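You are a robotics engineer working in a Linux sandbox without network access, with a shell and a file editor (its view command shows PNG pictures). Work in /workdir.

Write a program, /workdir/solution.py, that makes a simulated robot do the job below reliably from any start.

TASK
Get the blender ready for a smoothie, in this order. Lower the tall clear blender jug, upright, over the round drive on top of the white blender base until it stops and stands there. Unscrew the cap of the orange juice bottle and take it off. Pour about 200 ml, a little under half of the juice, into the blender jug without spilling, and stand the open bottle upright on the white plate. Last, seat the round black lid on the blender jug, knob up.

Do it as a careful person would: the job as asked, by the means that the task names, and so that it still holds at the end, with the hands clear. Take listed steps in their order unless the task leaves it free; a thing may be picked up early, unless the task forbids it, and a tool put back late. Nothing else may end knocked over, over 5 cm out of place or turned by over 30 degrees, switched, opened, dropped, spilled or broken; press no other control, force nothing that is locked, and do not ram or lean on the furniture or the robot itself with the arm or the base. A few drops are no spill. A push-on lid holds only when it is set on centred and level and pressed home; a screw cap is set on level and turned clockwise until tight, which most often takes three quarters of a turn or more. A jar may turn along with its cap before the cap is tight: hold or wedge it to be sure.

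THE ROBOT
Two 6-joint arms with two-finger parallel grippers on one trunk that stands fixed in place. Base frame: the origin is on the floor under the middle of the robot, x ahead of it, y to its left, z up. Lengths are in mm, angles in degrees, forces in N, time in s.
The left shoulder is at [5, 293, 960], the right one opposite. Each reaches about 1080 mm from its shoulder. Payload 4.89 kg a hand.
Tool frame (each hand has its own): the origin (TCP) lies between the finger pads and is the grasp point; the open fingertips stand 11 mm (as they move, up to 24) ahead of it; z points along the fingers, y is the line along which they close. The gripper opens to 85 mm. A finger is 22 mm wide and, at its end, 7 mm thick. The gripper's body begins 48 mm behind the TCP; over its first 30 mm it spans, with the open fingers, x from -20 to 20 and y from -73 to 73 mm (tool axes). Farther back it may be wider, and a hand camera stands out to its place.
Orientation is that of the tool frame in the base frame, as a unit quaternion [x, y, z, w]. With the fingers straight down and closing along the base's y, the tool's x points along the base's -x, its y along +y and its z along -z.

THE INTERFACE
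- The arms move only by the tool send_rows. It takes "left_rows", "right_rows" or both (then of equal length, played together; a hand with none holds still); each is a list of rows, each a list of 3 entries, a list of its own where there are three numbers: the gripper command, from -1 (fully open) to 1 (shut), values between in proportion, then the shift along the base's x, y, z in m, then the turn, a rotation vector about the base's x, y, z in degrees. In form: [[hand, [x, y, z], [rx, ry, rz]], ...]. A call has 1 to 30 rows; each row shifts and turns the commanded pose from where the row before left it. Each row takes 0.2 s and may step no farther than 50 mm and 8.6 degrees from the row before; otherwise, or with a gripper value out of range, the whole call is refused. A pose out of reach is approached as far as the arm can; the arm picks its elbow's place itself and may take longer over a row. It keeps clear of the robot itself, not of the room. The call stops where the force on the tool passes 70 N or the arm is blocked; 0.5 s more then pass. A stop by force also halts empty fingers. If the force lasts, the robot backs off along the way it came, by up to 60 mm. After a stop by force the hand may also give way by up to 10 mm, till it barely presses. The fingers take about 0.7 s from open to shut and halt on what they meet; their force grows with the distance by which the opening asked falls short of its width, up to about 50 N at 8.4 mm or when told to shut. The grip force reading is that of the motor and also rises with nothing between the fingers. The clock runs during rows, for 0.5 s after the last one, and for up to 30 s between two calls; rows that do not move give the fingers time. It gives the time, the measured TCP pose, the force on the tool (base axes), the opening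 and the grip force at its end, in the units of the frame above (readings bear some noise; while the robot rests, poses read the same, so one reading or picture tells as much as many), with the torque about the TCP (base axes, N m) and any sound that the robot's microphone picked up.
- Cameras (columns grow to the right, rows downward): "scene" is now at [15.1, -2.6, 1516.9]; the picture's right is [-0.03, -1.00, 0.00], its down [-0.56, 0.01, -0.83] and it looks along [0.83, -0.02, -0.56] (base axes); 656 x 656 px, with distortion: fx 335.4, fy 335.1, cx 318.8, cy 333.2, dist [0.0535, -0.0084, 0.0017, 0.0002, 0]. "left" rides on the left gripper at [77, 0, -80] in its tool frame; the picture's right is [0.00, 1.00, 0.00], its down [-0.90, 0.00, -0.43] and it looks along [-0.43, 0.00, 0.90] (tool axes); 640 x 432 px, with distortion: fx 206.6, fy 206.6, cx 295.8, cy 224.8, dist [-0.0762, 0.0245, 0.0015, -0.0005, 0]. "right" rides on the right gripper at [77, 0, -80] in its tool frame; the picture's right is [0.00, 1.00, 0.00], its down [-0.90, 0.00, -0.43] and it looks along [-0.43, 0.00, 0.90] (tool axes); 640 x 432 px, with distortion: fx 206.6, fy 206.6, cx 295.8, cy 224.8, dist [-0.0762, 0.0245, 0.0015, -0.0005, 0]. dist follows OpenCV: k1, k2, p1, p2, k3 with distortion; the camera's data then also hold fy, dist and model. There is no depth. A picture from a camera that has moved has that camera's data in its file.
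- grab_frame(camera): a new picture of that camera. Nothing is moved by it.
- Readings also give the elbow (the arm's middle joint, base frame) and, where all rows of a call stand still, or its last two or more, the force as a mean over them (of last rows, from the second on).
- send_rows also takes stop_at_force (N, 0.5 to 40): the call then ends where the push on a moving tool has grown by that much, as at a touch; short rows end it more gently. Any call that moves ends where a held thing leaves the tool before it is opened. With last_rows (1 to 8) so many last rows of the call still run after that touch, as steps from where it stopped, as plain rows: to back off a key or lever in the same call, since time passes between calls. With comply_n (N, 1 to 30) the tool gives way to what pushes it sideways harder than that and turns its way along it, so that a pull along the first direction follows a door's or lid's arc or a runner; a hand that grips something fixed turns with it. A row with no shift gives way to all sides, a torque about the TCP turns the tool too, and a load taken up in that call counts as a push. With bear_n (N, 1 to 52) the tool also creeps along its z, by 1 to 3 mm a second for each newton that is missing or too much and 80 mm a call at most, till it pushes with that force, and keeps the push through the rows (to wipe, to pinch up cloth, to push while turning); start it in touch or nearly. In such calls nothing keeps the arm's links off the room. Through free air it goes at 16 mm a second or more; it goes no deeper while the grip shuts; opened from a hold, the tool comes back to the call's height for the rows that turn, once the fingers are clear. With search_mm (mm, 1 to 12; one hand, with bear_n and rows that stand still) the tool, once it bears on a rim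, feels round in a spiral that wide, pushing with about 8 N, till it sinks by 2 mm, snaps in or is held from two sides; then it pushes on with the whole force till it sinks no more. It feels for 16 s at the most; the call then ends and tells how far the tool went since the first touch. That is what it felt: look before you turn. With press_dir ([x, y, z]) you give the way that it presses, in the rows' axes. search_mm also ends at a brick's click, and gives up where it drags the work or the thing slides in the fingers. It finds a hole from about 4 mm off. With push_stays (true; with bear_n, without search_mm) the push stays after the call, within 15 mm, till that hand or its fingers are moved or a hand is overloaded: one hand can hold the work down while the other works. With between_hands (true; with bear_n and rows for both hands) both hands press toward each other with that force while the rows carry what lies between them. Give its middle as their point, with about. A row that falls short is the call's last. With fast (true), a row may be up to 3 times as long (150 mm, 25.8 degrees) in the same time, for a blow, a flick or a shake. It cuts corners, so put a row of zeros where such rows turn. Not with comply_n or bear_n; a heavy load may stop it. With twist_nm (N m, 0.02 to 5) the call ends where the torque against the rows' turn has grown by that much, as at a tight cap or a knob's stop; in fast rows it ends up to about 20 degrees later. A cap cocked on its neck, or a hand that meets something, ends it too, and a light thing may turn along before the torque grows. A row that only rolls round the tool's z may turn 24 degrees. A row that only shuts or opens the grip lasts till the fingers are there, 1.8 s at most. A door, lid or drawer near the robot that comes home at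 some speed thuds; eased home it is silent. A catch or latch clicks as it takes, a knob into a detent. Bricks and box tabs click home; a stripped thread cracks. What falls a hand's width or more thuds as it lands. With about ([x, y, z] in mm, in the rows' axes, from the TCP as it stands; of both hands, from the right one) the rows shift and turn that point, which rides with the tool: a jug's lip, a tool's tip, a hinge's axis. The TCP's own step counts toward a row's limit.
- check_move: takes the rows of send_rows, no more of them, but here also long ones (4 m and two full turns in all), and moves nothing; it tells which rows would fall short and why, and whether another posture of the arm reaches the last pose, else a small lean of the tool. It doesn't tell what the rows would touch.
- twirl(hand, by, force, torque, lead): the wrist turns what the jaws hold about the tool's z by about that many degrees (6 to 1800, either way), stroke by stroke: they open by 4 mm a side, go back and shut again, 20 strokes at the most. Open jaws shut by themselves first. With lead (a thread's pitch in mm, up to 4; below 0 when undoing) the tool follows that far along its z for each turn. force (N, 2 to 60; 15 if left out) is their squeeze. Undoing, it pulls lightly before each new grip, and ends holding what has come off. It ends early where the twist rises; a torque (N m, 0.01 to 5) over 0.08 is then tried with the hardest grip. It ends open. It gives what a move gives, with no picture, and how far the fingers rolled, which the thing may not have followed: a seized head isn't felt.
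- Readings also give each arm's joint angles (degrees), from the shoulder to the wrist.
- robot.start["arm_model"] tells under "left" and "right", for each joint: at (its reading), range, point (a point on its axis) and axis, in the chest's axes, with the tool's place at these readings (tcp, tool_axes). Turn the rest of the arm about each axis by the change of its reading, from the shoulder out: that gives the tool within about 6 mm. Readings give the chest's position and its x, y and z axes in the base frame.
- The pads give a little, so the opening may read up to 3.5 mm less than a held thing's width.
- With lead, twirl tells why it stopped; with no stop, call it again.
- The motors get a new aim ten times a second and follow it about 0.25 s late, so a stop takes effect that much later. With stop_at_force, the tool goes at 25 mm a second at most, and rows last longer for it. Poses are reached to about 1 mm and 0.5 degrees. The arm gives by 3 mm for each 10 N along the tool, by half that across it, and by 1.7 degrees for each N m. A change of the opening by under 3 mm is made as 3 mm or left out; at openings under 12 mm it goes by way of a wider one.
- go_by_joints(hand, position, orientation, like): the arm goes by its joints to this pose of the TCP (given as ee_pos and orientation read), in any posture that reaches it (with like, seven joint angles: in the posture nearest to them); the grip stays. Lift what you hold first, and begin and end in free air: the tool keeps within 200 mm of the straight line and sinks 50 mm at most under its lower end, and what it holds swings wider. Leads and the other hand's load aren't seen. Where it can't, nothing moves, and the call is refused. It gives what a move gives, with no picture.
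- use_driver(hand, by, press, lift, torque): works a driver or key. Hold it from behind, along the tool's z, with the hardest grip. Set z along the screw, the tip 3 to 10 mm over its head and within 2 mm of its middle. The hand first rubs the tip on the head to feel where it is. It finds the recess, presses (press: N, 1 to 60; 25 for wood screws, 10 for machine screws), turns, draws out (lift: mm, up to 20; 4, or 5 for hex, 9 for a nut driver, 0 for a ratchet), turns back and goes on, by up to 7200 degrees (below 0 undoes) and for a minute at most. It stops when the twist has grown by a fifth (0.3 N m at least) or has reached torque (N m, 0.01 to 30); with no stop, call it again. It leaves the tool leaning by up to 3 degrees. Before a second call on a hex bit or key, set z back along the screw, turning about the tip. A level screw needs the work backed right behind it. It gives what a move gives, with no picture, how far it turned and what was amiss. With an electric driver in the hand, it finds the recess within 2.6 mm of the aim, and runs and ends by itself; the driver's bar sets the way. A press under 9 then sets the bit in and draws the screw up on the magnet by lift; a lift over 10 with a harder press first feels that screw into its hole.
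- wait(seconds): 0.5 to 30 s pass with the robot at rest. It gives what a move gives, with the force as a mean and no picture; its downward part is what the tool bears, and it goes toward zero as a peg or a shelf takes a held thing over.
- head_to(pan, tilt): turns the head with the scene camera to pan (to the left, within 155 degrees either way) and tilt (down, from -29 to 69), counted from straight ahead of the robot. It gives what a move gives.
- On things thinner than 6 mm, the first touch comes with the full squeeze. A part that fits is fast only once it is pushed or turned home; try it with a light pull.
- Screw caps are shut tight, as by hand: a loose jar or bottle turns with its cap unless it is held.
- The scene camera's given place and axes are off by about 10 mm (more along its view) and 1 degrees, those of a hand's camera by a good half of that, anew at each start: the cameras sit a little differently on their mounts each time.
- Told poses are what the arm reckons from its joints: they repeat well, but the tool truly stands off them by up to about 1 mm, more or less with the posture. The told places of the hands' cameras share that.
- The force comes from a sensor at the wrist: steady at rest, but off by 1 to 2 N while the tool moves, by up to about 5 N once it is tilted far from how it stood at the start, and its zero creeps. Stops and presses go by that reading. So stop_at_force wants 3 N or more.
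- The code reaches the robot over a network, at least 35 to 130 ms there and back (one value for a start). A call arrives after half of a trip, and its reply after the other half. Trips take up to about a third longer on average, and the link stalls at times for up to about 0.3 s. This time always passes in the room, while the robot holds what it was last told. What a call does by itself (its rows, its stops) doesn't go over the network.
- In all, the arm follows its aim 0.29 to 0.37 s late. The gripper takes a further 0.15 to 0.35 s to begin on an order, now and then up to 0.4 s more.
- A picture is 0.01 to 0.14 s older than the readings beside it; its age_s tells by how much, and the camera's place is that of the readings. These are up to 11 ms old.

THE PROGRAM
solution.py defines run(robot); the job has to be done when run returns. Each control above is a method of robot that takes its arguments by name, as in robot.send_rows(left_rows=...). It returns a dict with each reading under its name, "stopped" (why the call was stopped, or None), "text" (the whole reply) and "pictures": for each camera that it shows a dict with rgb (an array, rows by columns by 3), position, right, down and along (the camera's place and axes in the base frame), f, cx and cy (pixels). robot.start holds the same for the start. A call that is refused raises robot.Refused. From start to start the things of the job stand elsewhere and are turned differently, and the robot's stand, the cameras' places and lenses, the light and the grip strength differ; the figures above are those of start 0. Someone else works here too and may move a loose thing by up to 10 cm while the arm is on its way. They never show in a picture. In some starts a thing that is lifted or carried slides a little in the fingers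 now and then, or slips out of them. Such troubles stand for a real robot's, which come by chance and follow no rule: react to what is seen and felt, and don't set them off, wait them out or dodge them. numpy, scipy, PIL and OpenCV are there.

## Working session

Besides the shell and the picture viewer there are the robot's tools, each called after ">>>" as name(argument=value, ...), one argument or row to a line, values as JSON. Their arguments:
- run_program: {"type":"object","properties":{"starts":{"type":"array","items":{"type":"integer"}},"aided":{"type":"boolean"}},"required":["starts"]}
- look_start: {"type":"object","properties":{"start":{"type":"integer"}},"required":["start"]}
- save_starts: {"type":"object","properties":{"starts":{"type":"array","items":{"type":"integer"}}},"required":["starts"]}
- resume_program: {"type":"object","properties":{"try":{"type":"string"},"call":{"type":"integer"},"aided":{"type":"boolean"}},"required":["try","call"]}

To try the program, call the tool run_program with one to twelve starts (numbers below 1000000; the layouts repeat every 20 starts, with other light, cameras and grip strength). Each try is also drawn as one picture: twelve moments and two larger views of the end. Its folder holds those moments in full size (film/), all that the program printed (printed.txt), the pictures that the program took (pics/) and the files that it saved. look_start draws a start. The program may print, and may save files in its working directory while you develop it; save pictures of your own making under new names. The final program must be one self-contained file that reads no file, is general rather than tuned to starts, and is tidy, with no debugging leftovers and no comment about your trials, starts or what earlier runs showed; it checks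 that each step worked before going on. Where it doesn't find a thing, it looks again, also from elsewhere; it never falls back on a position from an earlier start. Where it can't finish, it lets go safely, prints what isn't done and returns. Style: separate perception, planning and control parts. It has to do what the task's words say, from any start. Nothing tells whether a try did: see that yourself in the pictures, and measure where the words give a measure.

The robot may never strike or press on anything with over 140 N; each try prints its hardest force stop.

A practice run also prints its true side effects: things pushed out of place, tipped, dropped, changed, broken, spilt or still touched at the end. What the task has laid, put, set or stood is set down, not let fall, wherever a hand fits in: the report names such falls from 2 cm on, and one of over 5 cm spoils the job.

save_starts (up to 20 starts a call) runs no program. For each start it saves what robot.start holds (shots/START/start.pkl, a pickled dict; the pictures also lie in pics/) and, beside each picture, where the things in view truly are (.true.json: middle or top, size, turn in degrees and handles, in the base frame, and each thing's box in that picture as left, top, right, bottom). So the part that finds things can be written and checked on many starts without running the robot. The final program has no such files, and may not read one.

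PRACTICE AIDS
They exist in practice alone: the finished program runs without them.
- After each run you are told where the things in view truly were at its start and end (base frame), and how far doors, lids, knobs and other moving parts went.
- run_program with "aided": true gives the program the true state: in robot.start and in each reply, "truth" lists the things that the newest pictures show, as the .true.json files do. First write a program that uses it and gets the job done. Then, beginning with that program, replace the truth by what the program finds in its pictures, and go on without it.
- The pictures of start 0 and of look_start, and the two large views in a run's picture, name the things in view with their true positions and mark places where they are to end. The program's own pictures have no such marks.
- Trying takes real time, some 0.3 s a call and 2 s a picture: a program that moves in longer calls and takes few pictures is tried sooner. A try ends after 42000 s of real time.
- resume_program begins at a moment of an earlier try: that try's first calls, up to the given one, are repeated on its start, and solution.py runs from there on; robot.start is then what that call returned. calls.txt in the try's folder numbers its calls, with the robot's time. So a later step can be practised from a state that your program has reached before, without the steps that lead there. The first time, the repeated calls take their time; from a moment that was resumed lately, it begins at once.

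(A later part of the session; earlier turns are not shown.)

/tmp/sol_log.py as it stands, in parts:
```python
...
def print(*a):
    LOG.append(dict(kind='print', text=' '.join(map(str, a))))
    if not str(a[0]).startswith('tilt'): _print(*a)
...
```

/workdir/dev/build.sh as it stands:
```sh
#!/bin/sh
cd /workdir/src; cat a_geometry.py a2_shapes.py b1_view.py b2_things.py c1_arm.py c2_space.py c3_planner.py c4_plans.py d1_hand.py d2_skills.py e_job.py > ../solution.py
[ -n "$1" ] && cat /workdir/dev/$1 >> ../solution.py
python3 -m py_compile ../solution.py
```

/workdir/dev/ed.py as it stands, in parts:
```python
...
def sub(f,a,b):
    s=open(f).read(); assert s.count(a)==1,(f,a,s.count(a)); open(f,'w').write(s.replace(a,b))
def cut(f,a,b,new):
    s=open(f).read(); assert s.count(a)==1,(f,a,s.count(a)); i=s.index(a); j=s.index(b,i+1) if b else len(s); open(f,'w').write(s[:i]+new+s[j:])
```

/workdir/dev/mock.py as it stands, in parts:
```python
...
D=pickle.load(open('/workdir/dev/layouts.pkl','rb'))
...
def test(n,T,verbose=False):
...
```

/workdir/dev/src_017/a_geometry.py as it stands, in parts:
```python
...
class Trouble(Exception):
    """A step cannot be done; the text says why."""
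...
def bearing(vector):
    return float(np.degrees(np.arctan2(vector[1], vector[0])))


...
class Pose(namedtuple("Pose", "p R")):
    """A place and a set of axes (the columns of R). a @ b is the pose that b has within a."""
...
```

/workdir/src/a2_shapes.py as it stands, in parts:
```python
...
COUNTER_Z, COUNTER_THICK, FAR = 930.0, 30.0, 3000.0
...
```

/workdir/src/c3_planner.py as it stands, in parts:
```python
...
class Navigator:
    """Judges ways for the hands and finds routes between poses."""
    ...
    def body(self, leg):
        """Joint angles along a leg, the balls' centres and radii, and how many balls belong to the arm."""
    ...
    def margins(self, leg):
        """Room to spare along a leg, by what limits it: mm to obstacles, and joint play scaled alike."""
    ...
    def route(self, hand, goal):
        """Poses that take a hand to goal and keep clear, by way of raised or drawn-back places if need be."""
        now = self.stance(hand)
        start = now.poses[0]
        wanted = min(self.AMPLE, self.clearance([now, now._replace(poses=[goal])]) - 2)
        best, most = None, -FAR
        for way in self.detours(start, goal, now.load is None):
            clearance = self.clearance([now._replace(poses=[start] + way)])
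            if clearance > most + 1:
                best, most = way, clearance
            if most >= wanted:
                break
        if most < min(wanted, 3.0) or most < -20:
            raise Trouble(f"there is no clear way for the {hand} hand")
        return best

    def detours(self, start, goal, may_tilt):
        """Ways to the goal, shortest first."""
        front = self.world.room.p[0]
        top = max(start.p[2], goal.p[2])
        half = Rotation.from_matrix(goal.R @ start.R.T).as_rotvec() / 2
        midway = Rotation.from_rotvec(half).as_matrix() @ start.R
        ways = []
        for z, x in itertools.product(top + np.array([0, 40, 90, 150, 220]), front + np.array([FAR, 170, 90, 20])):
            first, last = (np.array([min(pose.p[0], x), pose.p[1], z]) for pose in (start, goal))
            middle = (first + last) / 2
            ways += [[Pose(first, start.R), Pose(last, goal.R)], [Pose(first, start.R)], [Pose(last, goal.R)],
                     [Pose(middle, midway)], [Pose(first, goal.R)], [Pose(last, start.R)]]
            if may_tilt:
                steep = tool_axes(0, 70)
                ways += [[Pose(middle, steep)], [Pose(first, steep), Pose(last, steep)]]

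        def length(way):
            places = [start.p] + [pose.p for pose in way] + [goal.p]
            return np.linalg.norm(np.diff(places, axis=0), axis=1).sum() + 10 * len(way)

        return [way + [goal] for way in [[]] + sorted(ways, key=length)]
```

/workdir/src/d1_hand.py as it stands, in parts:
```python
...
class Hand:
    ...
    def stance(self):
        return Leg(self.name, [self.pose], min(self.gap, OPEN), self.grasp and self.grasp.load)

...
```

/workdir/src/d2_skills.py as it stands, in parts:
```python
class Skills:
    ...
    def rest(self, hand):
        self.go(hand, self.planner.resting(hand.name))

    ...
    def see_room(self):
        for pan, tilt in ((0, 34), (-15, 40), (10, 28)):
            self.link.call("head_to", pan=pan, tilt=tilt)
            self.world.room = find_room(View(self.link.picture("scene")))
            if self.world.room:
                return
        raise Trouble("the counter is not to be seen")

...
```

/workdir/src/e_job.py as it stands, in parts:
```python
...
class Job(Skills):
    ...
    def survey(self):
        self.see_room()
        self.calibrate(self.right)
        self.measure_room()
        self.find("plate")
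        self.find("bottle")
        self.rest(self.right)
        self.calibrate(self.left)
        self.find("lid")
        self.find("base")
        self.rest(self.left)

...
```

```bash
cd /workdir/dev; cat > t_r13.py <<'E'
import sys; sys.argv=['x']
import mock; from mock import *
orig=s.Navigator.route; seen=[]
def route(self,hand,goal):
    try: return orig(self,hand,goal)
    except s.Trouble:
        if len(seen)<2:
            seen.append(1); now=self.stance(hand); st=now.poses[0]
            for p in (st,goal):
                l=now._replace(poses=[p]); print(p.p,s.bearing(p.R[:,2]),np.degrees(np.arcsin(-p.R[2,2])),self.body(l)[0],sorted((round(v),k) for k,v in self.margins(l).items())[:3])
            R=sorted([(min((round(v),k) for k,v in self.margins(now._replace(poses=[st]+w)).items()),len(w)) for w in self.detours(st,goal,True)],reverse=True); print(R[:8])
        raise
s.Navigator.route=route
test(13,D[13])
E
python3 t_r13.py | cut -c1-300
```

```text
[ 395.   57. 1183.] -45.000000000000014 50.00000000000005 [[ 57.  17.  70.  78. 129. 105.]] [(21, 'other arm'), (36, 'things not found yet'), (48, 'joints')]
[ 462. -260. 1330.] 0.0 80.00000000000003 [[  4. -11.  74.  74.  91.   4.]] [(116, 'pinboard'), (128, 'airer'), (141, 'side wall')]
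[((-4, 'other arm'), 2), ((-4, 'other arm'), 2), ((-4, 'other arm'), 2), ((-4, 'other arm'), 2), ((-5, 'other arm'), 2), ((-5, 'other arm'), 2), ((-5, 'other arm'), 2), ((-5, 'other arm'), 2)]
[ 395.   57. 1183.] -45.00000000000001 50.000000000000036 [[ 57.  17.  70.  78. 129. 105.]] [(21, 'other arm'), (36, 'things not found yet'), (48, 'joints')]
[ 462. -260. 1330.] 0.0 80.00000000000003 [[  4. -11.  74.  74.  91.   4.]] [(116, 'pinboard'), (128, 'airer'), (141, 'side wall')]
[((-4, 'other arm'), 2), ((-4, 'other arm'), 2), ((-4, 'other arm'), 2), ((-4, 'other arm'), 2), ((-5, 'other arm'), 2), ((-5, 'other arm'), 2), ((-5, 'other arm'), 2), ((-5, 'other arm'), 2)]
13 9s calls 93 pics 42 rows 316 [] ['Trying again: there is no clear way for the right hand.', 'Trying again: there is no clear way for the right hand.']
```

```bash
cd /workdir/dev; python3 - <<'E'
from ed import *
cut('c3_planner.py','''        best, most = None, -FAR
        for way in self.detours''','    def detours','''        best, most = None, -FAR
        for ways in (self.detours(start, goal, now.load is None), self.wanderings(start, goal)):
            for way in ways:
                clearance = self.clearance([now._replace(poses=[start] + way)])
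                if clearance > most + 1:
                    best, most = way, clearance
                if most >= wanted:
                    break
            if most >= np.clip(wanted, -20, 3):
                return best
        raise Trouble(f"there is no clear way for the {hand} hand")

    def wanderings(self, start, goal):
        """Ways to the goal through two places picked at random."""
        rotvec = Rotation.from_matrix(goal.R @ start.R.T).as_rotvec()
        for _ in range(300):
            shifts = self.chance.uniform([-120, -150, -60], [120, 150, 180], (2, 3))
            turns = Rotation.from_rotvec(np.sort(self.chance.random(2))[:, None] * rotvec).as_matrix() @ start.R
            yield [Pose(start.p + shifts[0], turns[0]), Pose(goal.p + shifts[1], turns[1]), goal]

''')
sub('e_job.py','''        self.see_room()
''','''        self.see_room()
        self.rest(self.left)
''')
E
./build.sh; cd ..; (python3 dev/mock.py rand 3 > /tmp/r1.txt 2>&1; python3 dev/mock.py rand 4 >> /tmp/r1.txt 2>&1 )& python3 dev/mock.py | cut -c1-250 | grep -v "\[\] \[\]"; python3 dev/mock.py rand 5 | cut -c1-250 | grep -v "\[\] \[\]"; wait; cut -c1-250 /tmp/r1.txt | grep -v "\[\] \[\]"
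```

```text
7 2s calls 174 pics 50 rows 898 ['unscrew the cap:other arm 22/d18'] []
12 1s calls 177 pics 50 rows 889 ['unscrew the cap:other arm 22/d17'] []
13 1s calls 166 pics 49 rows 844 ['put the cap down:handle 33/d9'] []
lid [506. 268.] 7 2s calls 174 pics 50 rows 891 ['unscrew the cap:other arm 22/d18', 'take the lid:cupboard 27/d9'] []
base [661. -90.] 8 1s calls 166 pics 49 rows 832 ['unscrew the cap:jug 10/d0'] []
jug [592. 122.] 12 1s calls 177 pics 50 rows 893 ['unscrew the cap:other arm 22/d17'] []
base [935.  54.] 4 1s calls 167 pics 49 rows 860 ['take the jug:base 34/d10', 'take the lid:cupboard 7/d6', 'seat the lid:cupboard 7/d0'] []
lid [482. 271.] 7 2s calls 174 pics 50 rows 890 ['unscrew the cap:other arm 22/d18', 'take the lid:cupboard 27/d9'] []
bottle [ 521. -324.] 12 1s calls 173 pics 50 rows 870 ['unscrew the cap:other arm 22/d19'] []
base [859. -62.] 1 2s calls 166 pics 49 rows 855 ['take the jug:bread bin 22/d18'] []
lid [488. 299.] 7 2s calls 174 pics 50 rows 891 ['unscrew the cap:other arm 22/d18', 'take the lid:joints 26/d9'] []
base [ 809. -105.] 12 2s calls 177 pics 50 rows 912 ['unscrew the cap:other arm 22/d17'] []
jug [607. 114.] 13 1s calls 166 pics 49 rows 831 ['put the cap down:base 35/d9'] []
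base [951.  40.] 16 3s calls 67 pics 30 rows 298 [] ['Trying again: there is no clear way to take the jug.', 'Trying again: there is no clear way to take the jug.']
bottle [ 554. -165.] 17 1s calls 173 pics 50 rows 865 ['unscrew the cap:other arm 22/d16'] []
```

```bash
cd /workdir; dev/build.sh logger.py
```

```text
(no output)
```

>>> run_program(
  starts=[23,36,7,4,5,8,9,11,13,14,17,18],
  aided=true,
)

```text
start 23: the program ran to its end; ended at 496 s after 304 calls; force stops 0; side effects: none; picture: runs/021_start23/film.png
truly, at the start (base frame, mm): blender jug middle [609.0, 146.0, 1033.0], turned -114.0 degrees; blender middle [820.0, -20.0, 1005.0], turned -90.0 degrees; orange juice bottle middle [612.0, -45.0, 1029.0], turned 109.0 degrees; side plate middle [615.0, -368.0, 940.0], turned -82.0 degrees; blender lid middle [597.0, 391.0, 949.0], turned 65.0 degrees; lid middle [612.0, -45.0, 1123.0], turned 109.0 degrees
truly, at the end (base frame, mm): blender jug middle [802.0, -5.0, 1183.0], turned 137.0 degrees; blender middle [820.0, -20.0, 1005.0], turned -90.0 degrees; orange juice bottle middle [619.0, -367.0, 1035.0], turned 93.0 degrees; side plate middle [615.0, -368.0, 940.0], turned -82.0 degrees; blender lid middle [810.0, -19.0, 1300.0], turned -16.0 degrees; sandwich press switch middle [719.0, 260.0, 958.0], turned to -7.0 degrees (shut -7.0, open 7.0); lid middle [603.0, 164.0, 938.0], turned -26.0 degrees; cereal beaker middle [610.0, 570.0, 985.0], turned 90.0 degrees; bread bin lid middle [835.0, -370.0, 1046.0], turned to -0.0 degrees (shut 0.0, open 78.0); sandwich press plate middle [833.0, 370.0, 1023.0], turned to -0.0 degrees (shut 0.0, open 100.0)
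truly, parts that move: sandwich press switch turns from -7 (shut) to 7 (open) degrees: -7 at the start, -7 to -7 on the way, -7 at the end; blender drive turns from 0 (shut) to 180 (open) degrees: 0 at the start, 0 to 0 on the way, 0 at the end; bread bin lid turns from 0 (shut) to 78 (open) degrees: -0 at the start, -0 to -0 on the way, -0 at the end; blender speed dial turns from 0 (shut) to 120 (open) degrees: 0 at the start, 0 to 0 on the way, 0 at the end; sandwich press plate turns from 0 (shut) to 100 (open) degrees: -0 at the start, -0 to -0 on the way, -0 at the end; bakeware cupboard left door turns from 0 (shut) to 100 (open) degrees: 0 at the start, 0 to 0 on the way, 0 at the end; air fryer timer dial turns from 0 (shut) to 270 (open) degrees: 0 at the start, 0 to 0 on the way, 0 at the end; air fryer basket slides from 0 (shut) to 195 (open) mm: 0 at the start, 0 to 0 on the way, 0 at the end
The jug holds about 201 ml of juice.
Trying again: the lid does not sit level in the jug.
Trying again: the lid is not to be found.
Trying again: the lid is not to be found.
Trying again: the lid is not to be found.
Trying again: the lid is not to be found.
Giving up: the lid is not to be found. Not done: seat the lid on the jug.

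start 36: the program ran to its end; ended at 379 s after 216 calls; force stops 0; side effects: none; picture: runs/021_start36/film.png
truly, at the start (base frame, mm): blender jug middle [509.0, 76.0, 1033.0], turned 4.0 degrees; blender middle [875.0, 96.0, 1005.0], turned 160.0 degrees; orange juice bottle middle [496.0, -147.0, 1029.0], turned -126.0 degrees; side plate middle [512.0, -327.0, 940.0], turned -99.0 degrees; blender lid middle [495.0, 328.0, 949.0], turned 106.0 degrees; lid middle [496.0, -147.0, 1123.0], turned -126.0 degrees
truly, at the end (base frame, mm): blender jug middle [901.0, 88.0, 1183.0], turned -15.0 degrees; blender middle [875.0, 96.0, 1005.0], turned 160.0 degrees; orange juice bottle middle [517.0, -329.0, 1035.0], turned -156.0 degrees; side plate middle [512.0, -327.0, 940.0], turned -99.0 degrees; blender lid middle [879.0, 94.0, 1292.0], turned 71.0 degrees; sandwich press switch middle [619.0, 260.0, 958.0], turned to -7.0 degrees (shut -7.0, open 7.0); cereal beaker middle [510.0, 570.0, 985.0], turned 90.0 degrees; bread bin lid middle [735.0, -370.0, 1046.0], turned to -0.0 degrees (shut 0.0, open 78.0); sandwich press plate middle [733.0, 370.0, 1023.0], turned to -0.0 degrees (shut 0.0, open 100.0)
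truly, parts that move: sandwich press switch turns from -7 (shut) to 7 (open) degrees: -7 at the start, -7 to -7 on the way, -7 at the end; bread bin lid turns from 0 (shut) to 78 (open) degrees: -0 at the start, -0 to -0 on the way, -0 at the end; sandwich press plate turns from 0 (shut) to 100 (open) degrees: -0 at the start, -0 to -0 on the way, -0 at the end; blender drive turns from 0 (shut) to 180 (open) degrees: -0 at the start, -0 to -0 on the way, 0 at the end; blender speed dial turns from 0 (shut) to 120 (open) degrees: 0 at the start, 0 to 0 on the way, 0 at the end; air fryer timer dial turns from 0 (shut) to 270 (open) degrees: 0 at the start, 0 to 0 on the way, 0 at the end
The jug holds about 205 ml of juice.
The blender is ready.

start 7: the program ran to its end; ended at 405 s after 223 calls; force stops 0; side effects: none; picture: runs/021_start7/film.png
truly, at the start (base frame, mm): blender jug middle [494.0, 86.0, 1033.0], turned -80.0 degrees; blender middle [826.0, 50.0, 1005.0], turned -80.0 degrees; orange juice bottle middle [456.0, -249.0, 1029.0], turned 95.0 degrees; side plate middle [534.0, -479.0, 940.0], turned 15.0 degrees; blender lid middle [516.0, 347.0, 949.0], turned -74.0 degrees; lid middle [456.0, -249.0, 1123.0], turned 95.0 degrees
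truly, at the end (base frame, mm): blender jug middle [847.0, 34.0, 1183.0], turned -39.0 degrees; blender middle [826.0, 50.0, 1005.0], turned -80.0 degrees; orange juice bottle middle [539.0, -485.0, 1035.0], turned 65.0 degrees; side plate middle [534.0, -479.0, 940.0], turned 15.0 degrees; blender lid middle [831.0, 48.0, 1292.0], turned -120.0 degrees; air fryer timer dial middle [568.0, 675.0, 1160.0], turned to 0.0 degrees (shut 0.0, open 270.0); cereal beaker middle [510.0, 520.0, 985.0], turned 90.0 degrees; sandwich press switch middle [619.0, 210.0, 958.0], turned to -7.0 degrees (shut -7.0, open 7.0); sandwich press plate middle [733.0, 320.0, 1023.0], turned to -0.0 degrees (shut 0.0, open 100.0)
truly, parts that move: air fryer timer dial turns from 0 (shut) to 270 (open) degrees: 0 at the start, 0 to 0 on the way, 0 at the end; sandwich press plate turns from 0 (shut) to 100 (open) degrees: -0 at the start, -0 to -0 on the way, -0 at the end; sandwich press switch turns from -7 (shut) to 7 (open) degrees: -7 at the start, -7 to -7 on the way, -7 at the end; bread bin lid turns from 0 (shut) to 78 (open) degrees: -0 at the start, -0 to -0 on the way, -0 at the end; blender speed dial turns from 0 (shut) to 120 (open) degrees: 0 at the start, 0 to 0 on the way, 0 at the end; blender drive turns from 0 (shut) to 180 (open) degrees: 0 at the start, 0 to 0 on the way, 0 at the end; air fryer basket slides from 0 (shut) to 195 (open) mm: 0 at the start, 0 to 0 on the way, 0 at the end
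The jug holds about 218 ml of juice.
The blender is ready.

start 4: the program ran to its end; ended at 466 s after 271 calls; force stops 0; side effects: none; picture: runs/021_start4/film.png
truly, at the start (base frame, mm): blender jug middle [580.0, 145.0, 1033.0], turned 90.0 degrees; blender middle [884.0, 95.0, 1005.0], turned -92.0 degrees; orange juice bottle middle [564.0, -41.0, 1029.0], turned -162.0 degrees; side plate middle [577.0, -352.0, 940.0], turned 5.0 degrees; blender lid middle [542.0, 421.0, 949.0], turned 94.0 degrees; lid middle [564.0, -41.0, 1123.0], turned -162.0 degrees
truly, at the end (base frame, mm): blender jug middle [909.0, 100.0, 1183.0], turned 16.0 degrees; blender middle [884.0, 95.0, 1005.0], turned -92.0 degrees; orange juice bottle middle [581.0, -354.0, 1035.0], turned 163.0 degrees; side plate middle [577.0, -352.0, 940.0], turned 5.0 degrees; blender lid middle [614.0, -32.0, 949.0], turned 59.0 degrees; lid middle [553.0, 168.0, 938.0], turned 52.0 degrees; sandwich press switch middle [669.0, 260.0, 958.0], turned to -7.0 degrees (shut -7.0, open 7.0); cereal beaker middle [560.0, 570.0, 985.0], turned 90.0 degrees; bread bin lid middle [785.0, -370.0, 1046.0], turned to -0.0 degrees (shut 0.0, open 78.0); sandwich press plate middle [783.0, 370.0, 1023.0], turned to -0.0 degrees (shut 0.0, open 100.0)
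truly, parts that move: sandwich press plate turns from 0 (shut) to 100 (open) degrees: -0 at the start, -0 to -0 on the way, -0 at the end; bread bin lid turns from 0 (shut) to 78 (open) degrees: -0 at the start, -0 to -0 on the way, -0 at the end; sandwich press switch turns from -7 (shut) to 7 (open) degrees: -7 at the start, -7 to -7 on the way, -7 at the end; blender speed dial turns from 0 (shut) to 120 (open) degrees: 0 at the start, 0 to 0 on the way, 0 at the end; blender drive turns from 0 (shut) to 180 (open) degrees: 0 at the start, 0 to 0 on the way, 0 at the end; bakeware cupboard left door turns from 0 (shut) to 100 (open) degrees: 0 at the start, 0 to 0 on the way, 0 at the end; air fryer timer dial turns from 0 (shut) to 270 (open) degrees: 0 at the start, 0 to 0 on the way, 0 at the end; air fryer basket slides from 0 (shut) to 195 (open) mm: 0 at the start, 0 to 0 on the way, 0 at the end
Trying again: the jug is not where it was.
The jug holds about 185 ml of juice.
Trying again: the lid came down on the jug's rim.
Trying again: the lid came down on the jug's rim.
Trying again: the lid came down on the jug's rim.
Trying again: the lid came down on the jug's rim.
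Trying again: the lid came down on the jug's rim.
Giving up: the lid came down on the jug's rim. Not done: seat the lid on the jug.

start 5: the program ran to its end; ended at 386 s after 215 calls; force stops 0; side effects: none; picture: runs/021_start5/film.png
truly, at the start (base frame, mm): blender jug middle [561.0, 215.0, 1033.0], turned 174.0 degrees; blender middle [734.0, -52.0, 1005.0], turned -93.0 degrees; orange juice bottle middle [524.0, -12.0, 1029.0], turned -167.0 degrees; side plate middle [563.0, -368.0, 940.0], turned -73.0 degrees; blender lid middle [567.0, 414.0, 949.0], turned 174.0 degrees; lid middle [524.0, -12.0, 1123.0], turned -167.0 degrees; blender speed dial middle [641.0, -47.0, 1015.0], turned to 0.0 degrees (shut 0.0, open 120.0); blender drive middle [734.0, -52.0, 1076.0], turned to 0.0 degrees (shut 0.0, open 180.0)
truly, at the end (base frame, mm): blender jug middle [717.0, -37.0, 1183.0], turned 138.0 degrees; blender middle [734.0, -52.0, 1005.0], turned -93.0 degrees; orange juice bottle middle [567.0, -369.0, 1035.0], turned 158.0 degrees; side plate middle [563.0, -368.0, 940.0], turned -73.0 degrees; blender lid middle [733.0, -54.0, 1292.0], turned 94.0 degrees; lid middle [552.0, 204.0, 938.0], turned 58.0 degrees; blender speed dial middle [641.0, -47.0, 1015.0], turned to 0.0 degrees (shut 0.0, open 120.0); sandwich press switch middle [669.0, 260.0, 958.0], turned to -7.0 degrees (shut -7.0, open 7.0); cereal beaker middle [560.0, 570.0, 985.0], turned 90.0 degrees; bread bin lid middle [785.0, -370.0, 1046.0], turned to -0.0 degrees (shut 0.0, open 78.0); sandwich press plate middle [783.0, 370.0, 1023.0], turned to -0.0 degrees (shut 0.0, open 100.0)
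truly, parts that move: blender speed dial turns from 0 (shut) to 120 (open) degrees: 0 at the start, 0 to 0 on the way, 0 at the end; blender drive turns from 0 (shut) to 180 (open) degrees: 0 at the start, 0 to 0 on the way, -0 at the end; sandwich press switch turns from -7 (shut) to 7 (open) degrees: -7 at the start, -7 to -7 on the way, -7 at the end; sandwich press plate turns from 0 (shut) to 100 (open) degrees: -0 at the start, -0 to -0 on the way, -0 at the end; bread bin lid turns from 0 (shut) to 78 (open) degrees: -0 at the start, -0 to -0 on the way, -0 at the end; bakeware cupboard left door turns from 0 (shut) to 100 (open) degrees: 0 at the start, 0 to 0 on the way, 0 at the end; air fryer timer dial turns from 0 (shut) to 270 (open) degrees: 0 at the start, 0 to 0 on the way, 0 at the end; air fryer basket slides from 0 (shut) to 195 (open) mm: 0 at the start, 0 to 0 on the way, 0 at the end
The jug holds about 205 ml of juice.
The blender is ready.

start 8: the program ran to its end; ended at 467 s after 286 calls; force stops 0; side effects: none; picture: runs/021_start8/film.png
truly, at the start (base frame, mm): blender jug middle [530.0, 95.0, 1033.0], turned 90.0 degrees; blender middle [720.0, -70.0, 1005.0], turned -90.0 degrees; orange juice bottle middle [511.0, -107.0, 1029.0], turned 176.0 degrees; side plate middle [501.0, -475.0, 940.0], turned 98.0 degrees; blender lid middle [505.0, 364.0, 949.0], turned -136.0 degrees; lid middle [511.0, -107.0, 1123.0], turned 176.0 degrees; blender speed dial middle [627.0, -70.0, 1015.0], turned to 0.0 degrees (shut 0.0, open 120.0)
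truly, at the end (base frame, mm): blender jug middle [734.0, -53.0, 1183.0], turned 53.0 degrees; blender middle [720.0, -70.0, 1005.0], turned -90.0 degrees; orange juice bottle middle [507.0, -479.0, 1035.0], turned 124.0 degrees; side plate middle [501.0, -475.0, 940.0], turned 98.0 degrees; blender lid middle [715.0, -69.0, 1299.0], turned 142.0 degrees; air fryer timer dial middle [568.0, 675.0, 1160.0], turned to 0.0 degrees (shut 0.0, open 270.0); cereal beaker middle [510.0, 520.0, 985.0], turned 90.0 degrees; blender speed dial middle [627.0, -70.0, 1015.0], turned to 0.0 degrees (shut 0.0, open 120.0); sandwich press switch middle [622.0, 207.0, 958.0], turned to -7.0 degrees (shut -7.0, open 7.0); sandwich press plate middle [734.0, 319.0, 1023.0], turned to -0.0 degrees (shut 0.0, open 100.0)
truly, parts that move: blender speed dial turns from 0 (shut) to 120 (open) degrees: 0 at the start, 0 to 0 on the way, 0 at the end; air fryer timer dial turns from 0 (shut) to 270 (open) degrees: 0 at the start, 0 to 0 on the way, 0 at the end; blender drive turns from 0 (shut) to 180 (open) degrees: 0 at the start, 0 to 0 on the way, 0 at the end; bread bin lid turns from 0 (shut) to 78 (open) degrees: -0 at the start, -0 to -0 on the way, -0 at the end; sandwich press switch turns from -7 (shut) to 7 (open) degrees: -7 at the start, -7 to -7 on the way, -7 at the end; sandwich press plate turns from 0 (shut) to 100 (open) degrees: -0 at the start, -0 to -0 on the way, -0 at the end; bakeware cupboard left door turns from 0 (shut) to 100 (open) degrees: 0 at the start, 0 to 0 on the way, 0 at the end; air fryer basket slides from 0 (shut) to 195 (open) mm: 0 at the start, 0 to 0 on the way, 0 at the end
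The jug holds about 208 ml of juice.
Trying again: the lid came down on the jug's rim.
Trying again: the lid came down on the jug's rim.
Trying again: the lid does not sit level in the jug.
Trying again: the lid is not to be found.
Trying again: the lid is not to be found.
Giving up: the lid is not to be found. Not done: seat the lid on the jug.

start 9: the program ran to its end; ended at 294 s after 260 calls; force stops 0; side effects: none; picture: runs/021_start9/film.png
truly, at the start (base frame, mm): blender jug middle [512.0, 49.0, 1033.0], turned 7.0 degrees; blender middle [720.0, -101.0, 1005.0], turned -96.0 degrees; orange juice bottle middle [460.0, -98.0, 1029.0], turned 6.0 degrees; side plate middle [541.0, -390.0, 940.0], turned -92.0 degrees; blender lid middle [501.0, 325.0, 949.0], turned -70.0 degrees; lid middle [460.0, -98.0, 1123.0], turned 6.0 degrees
truly, at the end (base frame, mm): blender jug middle [512.0, 49.0, 1033.0], turned 7.0 degrees; blender middle [720.0, -101.0, 1005.0], turned -96.0 degrees; orange juice bottle middle [460.0, -98.0, 1029.0], turned 6.0 degrees; side plate middle [541.0, -390.0, 940.0], turned -92.0 degrees; blender lid middle [501.0, 325.0, 949.0], turned -70.0 degrees; lid middle [460.0, -98.0, 1123.0], turned 6.0 degrees; air fryer timer dial middle [568.0, 675.0, 1160.0], turned to 0.0 degrees (shut 0.0, open 270.0); cereal beaker middle [510.0, 520.0, 985.0], turned 90.0 degrees; blender speed dial middle [628.0, -91.0, 1015.0], turned to 0.0 degrees (shut 0.0, open 120.0); blender drive middle [720.0, -101.0, 1076.0], turned to 0.0 degrees (shut 0.0, open 180.0); sandwich press switch middle [619.0, 210.0, 958.0], turned to -7.0 degrees (shut -7.0, open 7.0); sandwich press plate middle [733.0,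 320.0, 1023.0], turned to -0.0 degrees (shut 0.0, open 100.0)
truly, parts that move: air fryer timer dial turns from 0 (shut) to 270 (open) degrees: 0 at the start, 0 to 0 on the way, 0 at the end; sandwich press switch turns from -7 (shut) to 7 (open) degrees: -7 at the start, -7 to -7 on the way, -7 at the end; sandwich press plate turns from 0 (shut) to 100 (open) degrees: -0 at the start, -0 to -0 on the way, -0 at the end; blender drive turns from 0 (shut) to 180 (open) degrees: 0 at the start, 0 to 0 on the way, 0 at the end; blender speed dial turns from 0 (shut) to 120 (open) degrees: 0 at the start, 0 to 0 on the way, 0 at the end; bread bin lid turns from 0 (shut) to 78 (open) degrees: -0 at the start, -0 to -0 on the way, -0 at the end
Trying again: the bottle is not to be found.
Trying again: the bottle is not to be found.
Trying again: the bottle is not to be found.
Trying again: the bottle is not to be found.
Trying again: the bottle is not to be found.
Giving up: the bottle is not to be found. Not done: find the things; stand the jug on the blender base; take the cap off the bottle; pour 200 ml of juice into the jug; stand the bottle on the plate; seat the lid on the jug.

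start 11: the program ran to its end; ended at 99 s after 92 calls; force stops 0; side effects: none; picture: runs/021_start11/film.png
truly, at the start (base frame, mm): blender jug middle [565.0, 48.0, 1033.0], turned -8.0 degrees; blender middle [770.0, -20.0, 1005.0], turned -90.0 degrees; orange juice bottle middle [535.0, -111.0, 1029.0], turned 27.0 degrees; side plate middle [562.0, -354.0, 940.0], turned -104.0 degrees; blender lid middle [536.0, 328.0, 949.0], turned -81.0 degrees; lid middle [535.0, -111.0, 1123.0], turned 27.0 degrees
truly, at the end (base frame, mm): blender jug middle [565.0, 48.0, 1033.0], turned -8.0 degrees; blender middle [770.0, -20.0, 1005.0], turned -90.0 degrees; orange juice bottle middle [535.0, -111.0, 1029.0], turned 27.0 degrees; side plate middle [562.0, -354.0, 940.0], turned -104.0 degrees; blender lid middle [536.0, 328.0, 949.0], turned -81.0 degrees; lid middle [535.0, -111.0, 1123.0], turned 27.0 degrees; blender speed dial middle [677.0, -20.0, 1015.0], turned to 0.0 degrees (shut 0.0, open 120.0); blender drive middle [770.0, -20.0, 1076.0], turned to 0.0 degrees (shut 0.0, open 180.0); bread bin lid middle [785.0, -370.0, 1046.0], turned to -0.0 degrees (shut 0.0, open 78.0); sandwich press switch middle [669.0, 260.0, 958.0], turned to -7.0 degrees (shut -7.0, open 7.0); cereal beaker middle [560.0, 570.0, 985.0], turned 90.0 degrees
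truly, parts that move: sandwich press switch turns from -7 (shut) to 7 (open) degrees: -7 at the start, -7 to -7 on the way, -7 at the end; blender drive turns from 0 (shut) to 180 (open) degrees: 0 at the start, 0 to 0 on the way, 0 at the end; bread bin lid turns from 0 (shut) to 78 (open) degrees: -0 at the start, -0 to -0 on the way, -0 at the end; blender speed dial turns from 0 (shut) to 120 (open) degrees: 0 at the start, 0 to 0 on the way, 0 at the end; sandwich press plate turns from 0 (shut) to 100 (open) degrees: -0 at the start, -0 to -0 on the way, -0 at the end
Trying again: the bottle is not to be found.
Trying again: the counter is not to be seen.
Trying again: the counter is not to be seen.
Trying again: the counter is not to be seen.
Trying again: the counter is not to be seen.
Giving up: the counter is not to be seen. Not done: find the things; stand the jug on the blender base; take the cap off the bottle; pour 200 ml of juice into the jug; stand the bottle on the plate; seat the lid on the jug.

start 13: the program ran to its end; ended at 449 s after 265 calls; force stops 0; side effects: none; picture: runs/021_start13/film.png
truly, at the start (base frame, mm): blender jug middle [580.0, 95.0, 1033.0], turned 90.0 degrees; blender middle [766.0, 9.0, 1005.0], turned -101.0 degrees; orange juice bottle middle [514.0, -62.0, 1029.0], turned 73.0 degrees; side plate middle [575.0, -374.0, 940.0], turned -112.0 degrees; blender lid middle [560.0, 275.0, 949.0], turned 90.0 degrees; lid middle [514.0, -62.0, 1123.0], turned 73.0 degrees
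truly, at the end (base frame, mm): blender jug middle [766.0, 33.0, 1183.0], turned 90.0 degrees; blender middle [766.0, 9.0, 1005.0], turned -101.0 degrees; orange juice bottle middle [578.0, -374.0, 1035.0], turned 38.0 degrees; side plate middle [575.0, -374.0, 940.0], turned -112.0 degrees; blender lid middle [765.0, 9.0, 1292.0], turned 26.0 degrees; air fryer timer dial middle [618.0, 675.0, 1160.0], turned to 0.0 degrees (shut 0.0, open 270.0); cereal beaker middle [560.0, 520.0, 985.0], turned 90.0 degrees; sandwich press switch middle [669.0, 210.0, 958.0], turned to -7.0 degrees (shut -7.0, open 7.0); sandwich press plate middle [783.0, 320.0, 1023.0], turned to -0.0 degrees (shut 0.0, open 100.0)
truly, parts that move: air fryer timer dial turns from 0 (shut) to 270 (open) degrees: 0 at the start, 0 to 0 on the way, 0 at the end; sandwich press plate turns from 0 (shut) to 100 (open) degrees: -0 at the start, -0 to -0 on the way, -0 at the end; blender drive turns from 0 (shut) to 180 (open) degrees: 0 at the start, 0 to 0 on the way, -0 at the end; bread bin lid turns from 0 (shut) to 78 (open) degrees: -0 at the start, -0 to -0 on the way, -0 at the end; blender speed dial turns from 0 (shut) to 120 (open) degrees: 0 at the start, 0 to 0 on the way, 0 at the end; sandwich press switch turns from -7 (shut) to 7 (open) degrees: -7 at the start, -7 to -7 on the way, -7 at the end; bakeware cupboard left door turns from 0 (shut) to 100 (open) degrees: 0 at the start, 0 to 0 on the way, 0 at the end
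Trying again: the jug does not stand centred on the drive.
The jug holds about 201 ml of juice.
The blender is ready.

start 14: the program ran to its end; ended at 450 s after 284 calls; force stops 0; side effects: none; picture: runs/021_start14/film.png
truly, at the start (base frame, mm): blender jug middle [561.0, 127.0, 1033.0], turned -72.0 degrees; blender middle [770.0, -20.0, 1005.0], turned -90.0 degrees; orange juice bottle middle [588.0, -80.0, 1029.0], turned -123.0 degrees; side plate middle [577.0, -319.0, 940.0], turned 4.0 degrees; blender lid middle [557.0, 401.0, 949.0], turned -136.0 degrees; lid middle [588.0, -80.0, 1123.0], turned -123.0 degrees
truly, at the end (base frame, mm): blender jug middle [788.0, -40.0, 1183.0], turned -48.0 degrees; blender middle [770.0, -20.0, 1005.0], turned -90.0 degrees; orange juice bottle middle [579.0, -319.0, 1035.0], turned -145.0 degrees; side plate middle [577.0, -319.0, 940.0], turned 4.0 degrees; blender lid middle [755.0, -18.0, 1301.0], turned 162.0 degrees; sandwich press switch middle [670.0, 260.0, 958.0], turned to -7.0 degrees (shut -7.0, open 7.0); cereal beaker middle [560.0, 570.0, 985.0], turned 90.0 degrees; bread bin lid middle [785.0, -370.0, 1046.0], turned to -0.0 degrees (shut 0.0, open 78.0); sandwich press plate middle [783.0, 370.0, 1023.0], turned to -0.0 degrees (shut 0.0, open 100.0)
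truly, parts that move: sandwich press plate turns from 0 (shut) to 100 (open) degrees: -0 at the start, -0 to -0 on the way, -0 at the end; blender drive turns from 0 (shut) to 180 (open) degrees: 0 at the start, 0 to 0 on the way, 0 at the end; bread bin lid turns from 0 (shut) to 78 (open) degrees: -0 at the start, -0 to -0 on the way, -0 at the end; blender speed dial turns from 0 (shut) to 120 (open) degrees: 0 at the start, 0 to 0 on the way, 0 at the end; sandwich press switch turns from -7 (shut) to 7 (open) degrees: -7 at the start, -7 to -7 on the way, -7 at the end; air fryer timer dial turns from 0 (shut) to 270 (open) degrees: 0 at the start, 0 to 0 on the way, 0 at the end; air fryer basket slides from 0 (shut) to 195 (open) mm: 0 at the start, 0 to 0 on the way, 0 at the end; air fryer temperature dial turns from 0 (shut) to 270 (open) degrees: 0 at the start, 0 to 0 on the way, 0 at the end
The jug holds about 210 ml of juice.
Trying again: the lid came down on the jug's rim.
Trying again: the lid came down on the jug's rim.
Trying again: the lid does not sit level in the jug.
Trying again: the lid is not to be found.
Trying again: the lid is not to be found.
Giving up: the lid is not to be found. Not done: seat the lid on the jug.

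start 17: the program ran to its end; ended at 365 s after 214 calls; force stops 0; side effects: none; picture: runs/021_start17/film.png
truly, at the start (base frame, mm): blender jug middle [570.0, 81.0, 1033.0], turned 69.0 degrees; blender middle [825.0, 94.0, 1005.0], turned -86.0 degrees; orange juice bottle middle [505.0, -131.0, 1029.0], turned 169.0 degrees; side plate middle [567.0, -323.0, 940.0], turned 84.0 degrees; blender lid middle [535.0, 346.0, 949.0], turned -16.0 degrees; lid middle [505.0, -131.0, 1123.0], turned 169.0 degrees
truly, at the end (base frame, mm): blender jug middle [840.0, 112.0, 1183.0], turned 49.0 degrees; blender middle [825.0, 94.0, 1005.0], turned -86.0 degrees; orange juice bottle middle [573.0, -324.0, 1035.0], turned 145.0 degrees; side plate middle [567.0, -323.0, 940.0], turned 84.0 degrees; blender lid middle [825.0, 93.0, 1292.0], turned -82.0 degrees; sandwich press switch middle [669.0, 260.0, 958.0], turned to -7.0 degrees (shut -7.0, open 7.0); cereal beaker middle [560.0, 570.0, 985.0], turned 90.0 degrees; bread bin lid middle [785.0, -370.0, 1046.0], turned to -0.0 degrees (shut 0.0, open 78.0); sandwich press plate middle [783.0, 370.0, 1023.0], turned to -0.0 degrees (shut 0.0, open 100.0)
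truly, parts that move: sandwich press switch turns from -7 (shut) to 7 (open) degrees: -7 at the start, -7 to -7 on the way, -7 at the end; sandwich press plate turns from 0 (shut) to 100 (open) degrees: -0 at the start, -0 to -0 on the way, -0 at the end; bread bin lid turns from 0 (shut) to 78 (open) degrees: -0 at the start, -0 to -0 on the way, -0 at the end; blender speed dial turns from 0 (shut) to 120 (open) degrees: 0 at the start, 0 to 0 on the way, 0 at the end; blender drive turns from 0 (shut) to 180 (open) degrees: 0 at the start, 0 to 0 on the way, -0 at the end; air fryer timer dial turns from 0 (shut) to 270 (open) degrees: 0 at the start, 0 to 0 on the way, 0 at the end
The jug holds about 210 ml of juice.
The blender is ready.

start 18: the program ran to its end; ended at 387 s after 217 calls; force stops 0; side effects: none; picture: runs/021_start18/film.png
truly, at the start (base frame, mm): blender jug middle [503.0, 91.0, 1033.0], turned 47.0 degrees; blender middle [720.0, -20.0, 1005.0], turned -90.0 degrees; orange juice bottle middle [506.0, -124.0, 1029.0], turned 115.0 degrees; side plate middle [522.0, -372.0, 940.0], turned 96.0 degrees; blender lid middle [507.0, 362.0, 949.0], turned 171.0 degrees; lid middle [506.0, -124.0, 1123.0], turned 115.0 degrees; blender speed dial middle [627.0, -20.0, 1015.0], turned to 0.0 degrees (shut 0.0, open 120.0)
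truly, at the end (base frame, mm): blender jug middle [744.0, -11.0, 1183.0], turned 26.0 degrees; blender middle [720.0, -20.0, 1005.0], turned -90.0 degrees; orange juice bottle middle [524.0, -372.0, 1035.0], turned 76.0 degrees; side plate middle [522.0, -372.0, 940.0], turned 96.0 degrees; blender lid middle [721.0, -21.0, 1292.0], turned 108.0 degrees; sandwich press switch middle [619.0, 260.0, 958.0], turned to -7.0 degrees (shut -7.0, open 7.0); cereal beaker middle [510.0, 570.0, 985.0], turned 90.0 degrees; bread bin lid middle [735.0, -370.0, 1046.0], turned to -0.0 degrees (shut 0.0, open 78.0); sandwich press plate middle [733.0, 370.0, 1023.0], turned to -0.0 degrees (shut 0.0, open 100.0)
truly, parts that move: blender speed dial turns from 0 (shut) to 120 (open) degrees: 0 at the start, 0 to 0 on the way, 0 at the end; sandwich press switch turns from -7 (shut) to 7 (open) degrees: -7 at the start, -7 to -7 on the way, -7 at the end; blender drive turns from 0 (shut) to 180 (open) degrees: 0 at the start, 0 to 0 on the way, -0 at the end; bread bin lid turns from 0 (shut) to 78 (open) degrees: -0 at the start, -0 to -0 on the way, -0 at the end; sandwich press plate turns from 0 (shut) to 100 (open) degrees: -0 at the start, -0 to -0 on the way, -0 at the end; air fryer timer dial turns from 0 (shut) to 270 (open) degrees: 0 at the start, 0 to 0 on the way, 0 at the end; air fryer basket slides from 0 (shut) to 195 (open) mm: 0 at the start, 0 to 0 on the way, 0 at the end
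The jug holds about 203 ml of juice.
The blender is ready.
```

```bash
cd /workdir/dev; for s in 23 4 8 14 7; do python3 rlog.py 021_start$s seat_lid | grep -v "weighed\|holds" | grep -v "find lid 1 0.[012]" | cut -c1-125 | head -24; done
```

```text
== 021_start23
182 seat_lid/take_lid/find lid 1 0.58 [-2.2 -0.7  0.5]
185 seat_lid/take_lid/find lid 2 0.58 [-1.9 -0.4  0.5]
188 seat_lid/take_lid/confirm/sight close_lid 1 0.45 [-0.8  1.   0.5]
192 seat_lid/take_lid/confirm/sight close_lid 1 0.38 [-0.8 -1.4  0.5]
195 seat_lid/take_lid/confirm/sight close_lid 1 0.34 [-0.3 -1.   0.5]
198 seat_lid/bring/go/move l [600.6, 183.8, 1361.3] [2.6, 0.7, -0.2] 50.4  thud
202   held lid centre err [ 0.3 -0.  -0.1] tilt 3 gap 50.4
204 seat_lid/set_down/touch_down l [803.7, -14.8, 1335.8] [2.6, 1.4, 3.0] 50.4 stopped in row 27 (left hand): the force on th
205 seat_lid/set_down/touch_down l [803.8, -14.4, 1335.4] [2.0, 0.7, 2.8] 50.4 stopped in row 6 (left hand): the force on the
211 seat_lid raised_lid 1 0.45 [ 21.8 -14.9 -20.6]
  >> Trying again: the lid does not sit level in the jug.
  >> Trying again: the lid is not to be found.
  >> Trying again: the lid is not to be found.
  >> Trying again: the lid is not to be found.
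  >> Trying again: the lid is not to be found.
  >> Giving up: the lid is not to be found. Not done: seat the lid on the jug.
== 021_start4
  >> Trying again: the jug is not where it was.
192 seat_lid/take_lid/find lid 1 0.68 [-2.  -0.5  0.5]
195 seat_lid/take_lid/find lid 2 0.63 [-2.3 -0.2  0.5]
198 seat_lid/take_lid/confirm/sight close_lid 1 0.47 [-1.7 -0.8  0.5]
202 seat_lid/take_lid/confirm/sight close_lid 1 0.37 [-2.2 -1.5  0.5]
205 seat_lid/take_lid/confirm/sight close_lid 1 0.43 [-2.4 -1.6  0.5]
212   held lid centre err [ 3.  -1.3 -0.1] tilt 21 gap 50.9
214 seat_lid/set_down/touch_down l [868.6, 99.2, 1337.1] [-2.5, -0.7, -0.2] 50.9 stopped in row 20 (left hand): the force on 
215 seat_lid/set_down/touch_down l [867.8, 100.4, 1332.3] [-2.0, 0.7, -0.5] 50.4 stopped in row 9 (left hand): the force on t
216 seat_lid/set_down/touch_down l [867.7, 99.3, 1331.8] [-2.2, 0.4, -0.2] 50.4 stopped in row 6 (left hand): the force on th
  >> Trying again: the lid came down on the jug's rim.
221   held lid centre err [0.3 0.1 0.6] tilt 14 gap 50.4
223 seat_lid/set_down/touch_down l [860.1, 103.6, 1332.7] [-0.4, -1.3, -0.3] 50.4 stopped in row 22 (left hand): the force on
224 seat_lid/set_down/touch_down l [859.3, 104.0, 1331.5] [-0.6, -1.9, -0.1] 50.4 stopped in row 6 (left hand): the force on 
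  >> Trying again: the lid came down on the jug's rim.
229   held lid centre err [10.3 -3.2  1.1] tilt 13 gap 50.4
231 seat_lid/set_down/touch_down l [850.6, 97.1, 1336.0] [0.2, -1.0, -0.3] 50.4 stopped in row 21 (left hand): the force on t
232 seat_lid/set_down/touch_down l [850.5, 96.9, 1335.7] [-0.3, -2.1, 0.5] 50.4 stopped in row 6 (left hand): the force on th
  >> Trying again: the lid came down on the jug's rim.
237   held lid centre err [17.7 -0.9 -0.5] tilt 13 gap 50.4
239 seat_lid/set_down/touch_down l [850.4, 96.9, 1336.1] [0.1, -1.3, -0.4] 50.4 stopped in row 21 (left hand): the force on t
240 seat_lid/set_down/touch_down l [850.3, 96.7, 1335.9] [0.7, -1.8, 0.6] 50.4 stopped in row 5 (left hand): the force on the
  >> Trying again: the lid came down on the jug's rim.
== 021_start8
183 seat_lid/take_lid/find lid 1 0.70 [-0.8 -1.1  0.5]
186 seat_lid/take_lid/find lid 2 0.67 [-0.2 -1.1  0.5]
189 seat_lid/take_lid/confirm/sight close_lid 1 0.41 [ 0.2 -0.4  0.5]
193 seat_lid/take_lid/confirm/sight close_lid 1 0.40 [ 0.2 -0.9  0.5]
196 seat_lid/take_lid/confirm/sight close_lid 1 0.38 [ 0.1 -0.6  0.5]
199 seat_lid/bring/go/move l [507.6, 145.5, 1362.3] [0.5, -0.6, -1.9] 51.5  thud
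203   held lid centre err [ 6.  -4.3 -1.7] tilt 28 gap 51.5
205 seat_lid/set_down/touch_down l [706.5, -65.7, 1338.9] [1.6, -1.2, -2.6] 51.5 stopped in row 17 (left hand): the force on 
206 seat_lid/set_down/touch_down l [706.7, -64.7, 1335.1] [2.3, 0.5, -0.8] 51.5 stopped in row 7 (left hand): the force on th
207 seat_lid/set_down/touch_down l [706.1, -64.8, 1334.4] [2.4, 0.7, -1.1] 51.5 stopped in row 6 (left hand): the force on th
  >> Trying again: the lid came down on the jug's rim.
212   held lid centre err [ 9.3 -2.4  6. ] tilt 14 gap 51.5
214 seat_lid/set_down/touch_down l [700.9, -68.5, 1334.6] [2.7, -1.0, -0.6] 51.5 stopped in row 24 (left hand): the force on 
215 seat_lid/set_down/touch_down l [700.7, -68.2, 1333.8] [2.7, -0.5, -2.1] 51.5 stopped in row 6 (left hand): the force on t
  >> Trying again: the lid came down on the jug's rim.
220   held lid centre err [ 8.5 -4.3 -2. ] tilt 7 gap 51.5
222 seat_lid/set_down/touch_down l [704.6, -63.0, 1330.4] [3.7, -2.4, -0.1] 51.5 stopped in row 30 (left hand): the force on 
223 seat_lid/set_down/touch_down l [704.5, -63.1, 1330.2] [4.1, -2.7, -1.2] 51.5 stopped in row 6 (left hand): the force on t
229 seat_lid raised_lid 1 0.55 [12.6 -9.  -9.9]
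  >> Trying again: the lid does not sit level in the jug.
239 seat_lid/take_lid/find lid 1 0.30 [-254.   425.7 -349.5]
  >> Trying again: the lid is not to be found.
266 seat_lid/take_lid/find lid 1 0.30 [-206.   422.3 -349.5]
== 021_start14
182 seat_lid/take_lid/find lid 1 0.69 [-1.3  0.6  0.5]
185 seat_lid/take_lid/find lid 2 0.68 [-1.3  0.6  0.5]
188 seat_lid/take_lid/confirm/sight close_lid 1 0.51 [-1.  -0.3  0.5]
192 seat_lid/take_lid/confirm/sight close_lid 1 0.41 [-0.9 -1.2  0.5]
195 seat_lid/take_lid/confirm/sight close_lid 1 0.40 [-0.8 -2.2  0.5]
198 seat_lid/bring/go/move l [555.8, 186.8, 1361.8] [1.1, -2.9, -0.9] 51.4  thud
202   held lid centre err [ 4.6 -1.5 -1.6] tilt 26 gap 51.4
204 seat_lid/set_down/touch_down l [753.0, -17.7, 1335.9] [0.2, -1.4, 2.4] 51.4 stopped in row 18 (left hand): the force on t
205 seat_lid/set_down/touch_down l [753.2, -17.7, 1335.5] [-0.3, -1.0, 2.0] 51.4 stopped in row 6 (left hand): the force on t
  >> Trying again: the lid came down on the jug's rim.
210   held lid centre err [13.8 -1.7  5. ] tilt 24 gap 51.4
212 seat_lid/set_down/touch_down l [744.9, -16.0, 1335.1] [0.6, -2.8, 3.0] 51.4 stopped in row 23 (left hand): the force on t
213 seat_lid/set_down/touch_down l [744.9, -16.0, 1334.2] [0.6, -1.9, 2.7] 51.4 stopped in row 6 (left hand): the force on th
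  >> Trying again: the lid came down on the jug's rim.
218   held lid centre err [16.8 -3.1 -2.6] tilt 12 gap 51.4
220 seat_lid/set_down/touch_down l [734.9, -13.0, 1336.8] [0.3, -3.1, 3.4] 51.4 stopped in row 25 (left hand): the force on t
221 seat_lid/set_down/touch_down l [734.9, -13.3, 1336.7] [0.8, -2.4, 3.7] 51.4 stopped in row 6 (left hand): the force on th
227 seat_lid raised_lid 1 0.33 [32.2 -5.1 -7.3]
  >> Trying again: the lid does not sit level in the jug.
  >> Trying again: the lid is not to be found.
  >> Trying again: the lid is not to be found.
  >> Giving up: the lid is not to be found. Not done: seat the lid on the jug.
== 021_start7
192 seat_lid/take_lid/find lid 1 0.73 [-1.4 -0.9  0.5]
195 seat_lid/take_lid/find lid 2 0.64 [-1.1 -0.9  0.5]
198 seat_lid/take_lid/confirm/sight close_lid 1 0.44 [-2.1 -0.6  0.5]
202 seat_lid/take_lid/confirm/sight close_lid 1 0.39 [-3.9 -2.7  0.5]
205 seat_lid/take_lid/confirm/sight close_lid 1 0.41 [-3.6 -3.2  0.5]
208 seat_lid/bring/go/move l [502.3, 337.5, 1359.0] [-2.0, 3.6, -1.4] 50.5  thud
212   held lid centre err [-3.3  0.8  2.3] tilt 11 gap 50.5
214 seat_lid/set_down/touch_down l [814.4, 52.6, 1324.5] [-2.4, 3.9, 1.0] 50.5 stopped in row 28 (left hand): the force on th
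215 seat_lid/set_down/touch_down l [814.7, 52.7, 1324.5] [-2.4, 3.8, 0.3] 50.5 stopped in row 6 (left hand): the force on the
221 seat_lid raised_lid 1 0.73 [ 2.5 -0.5 -1.3]
  >> The blender is ready.
```

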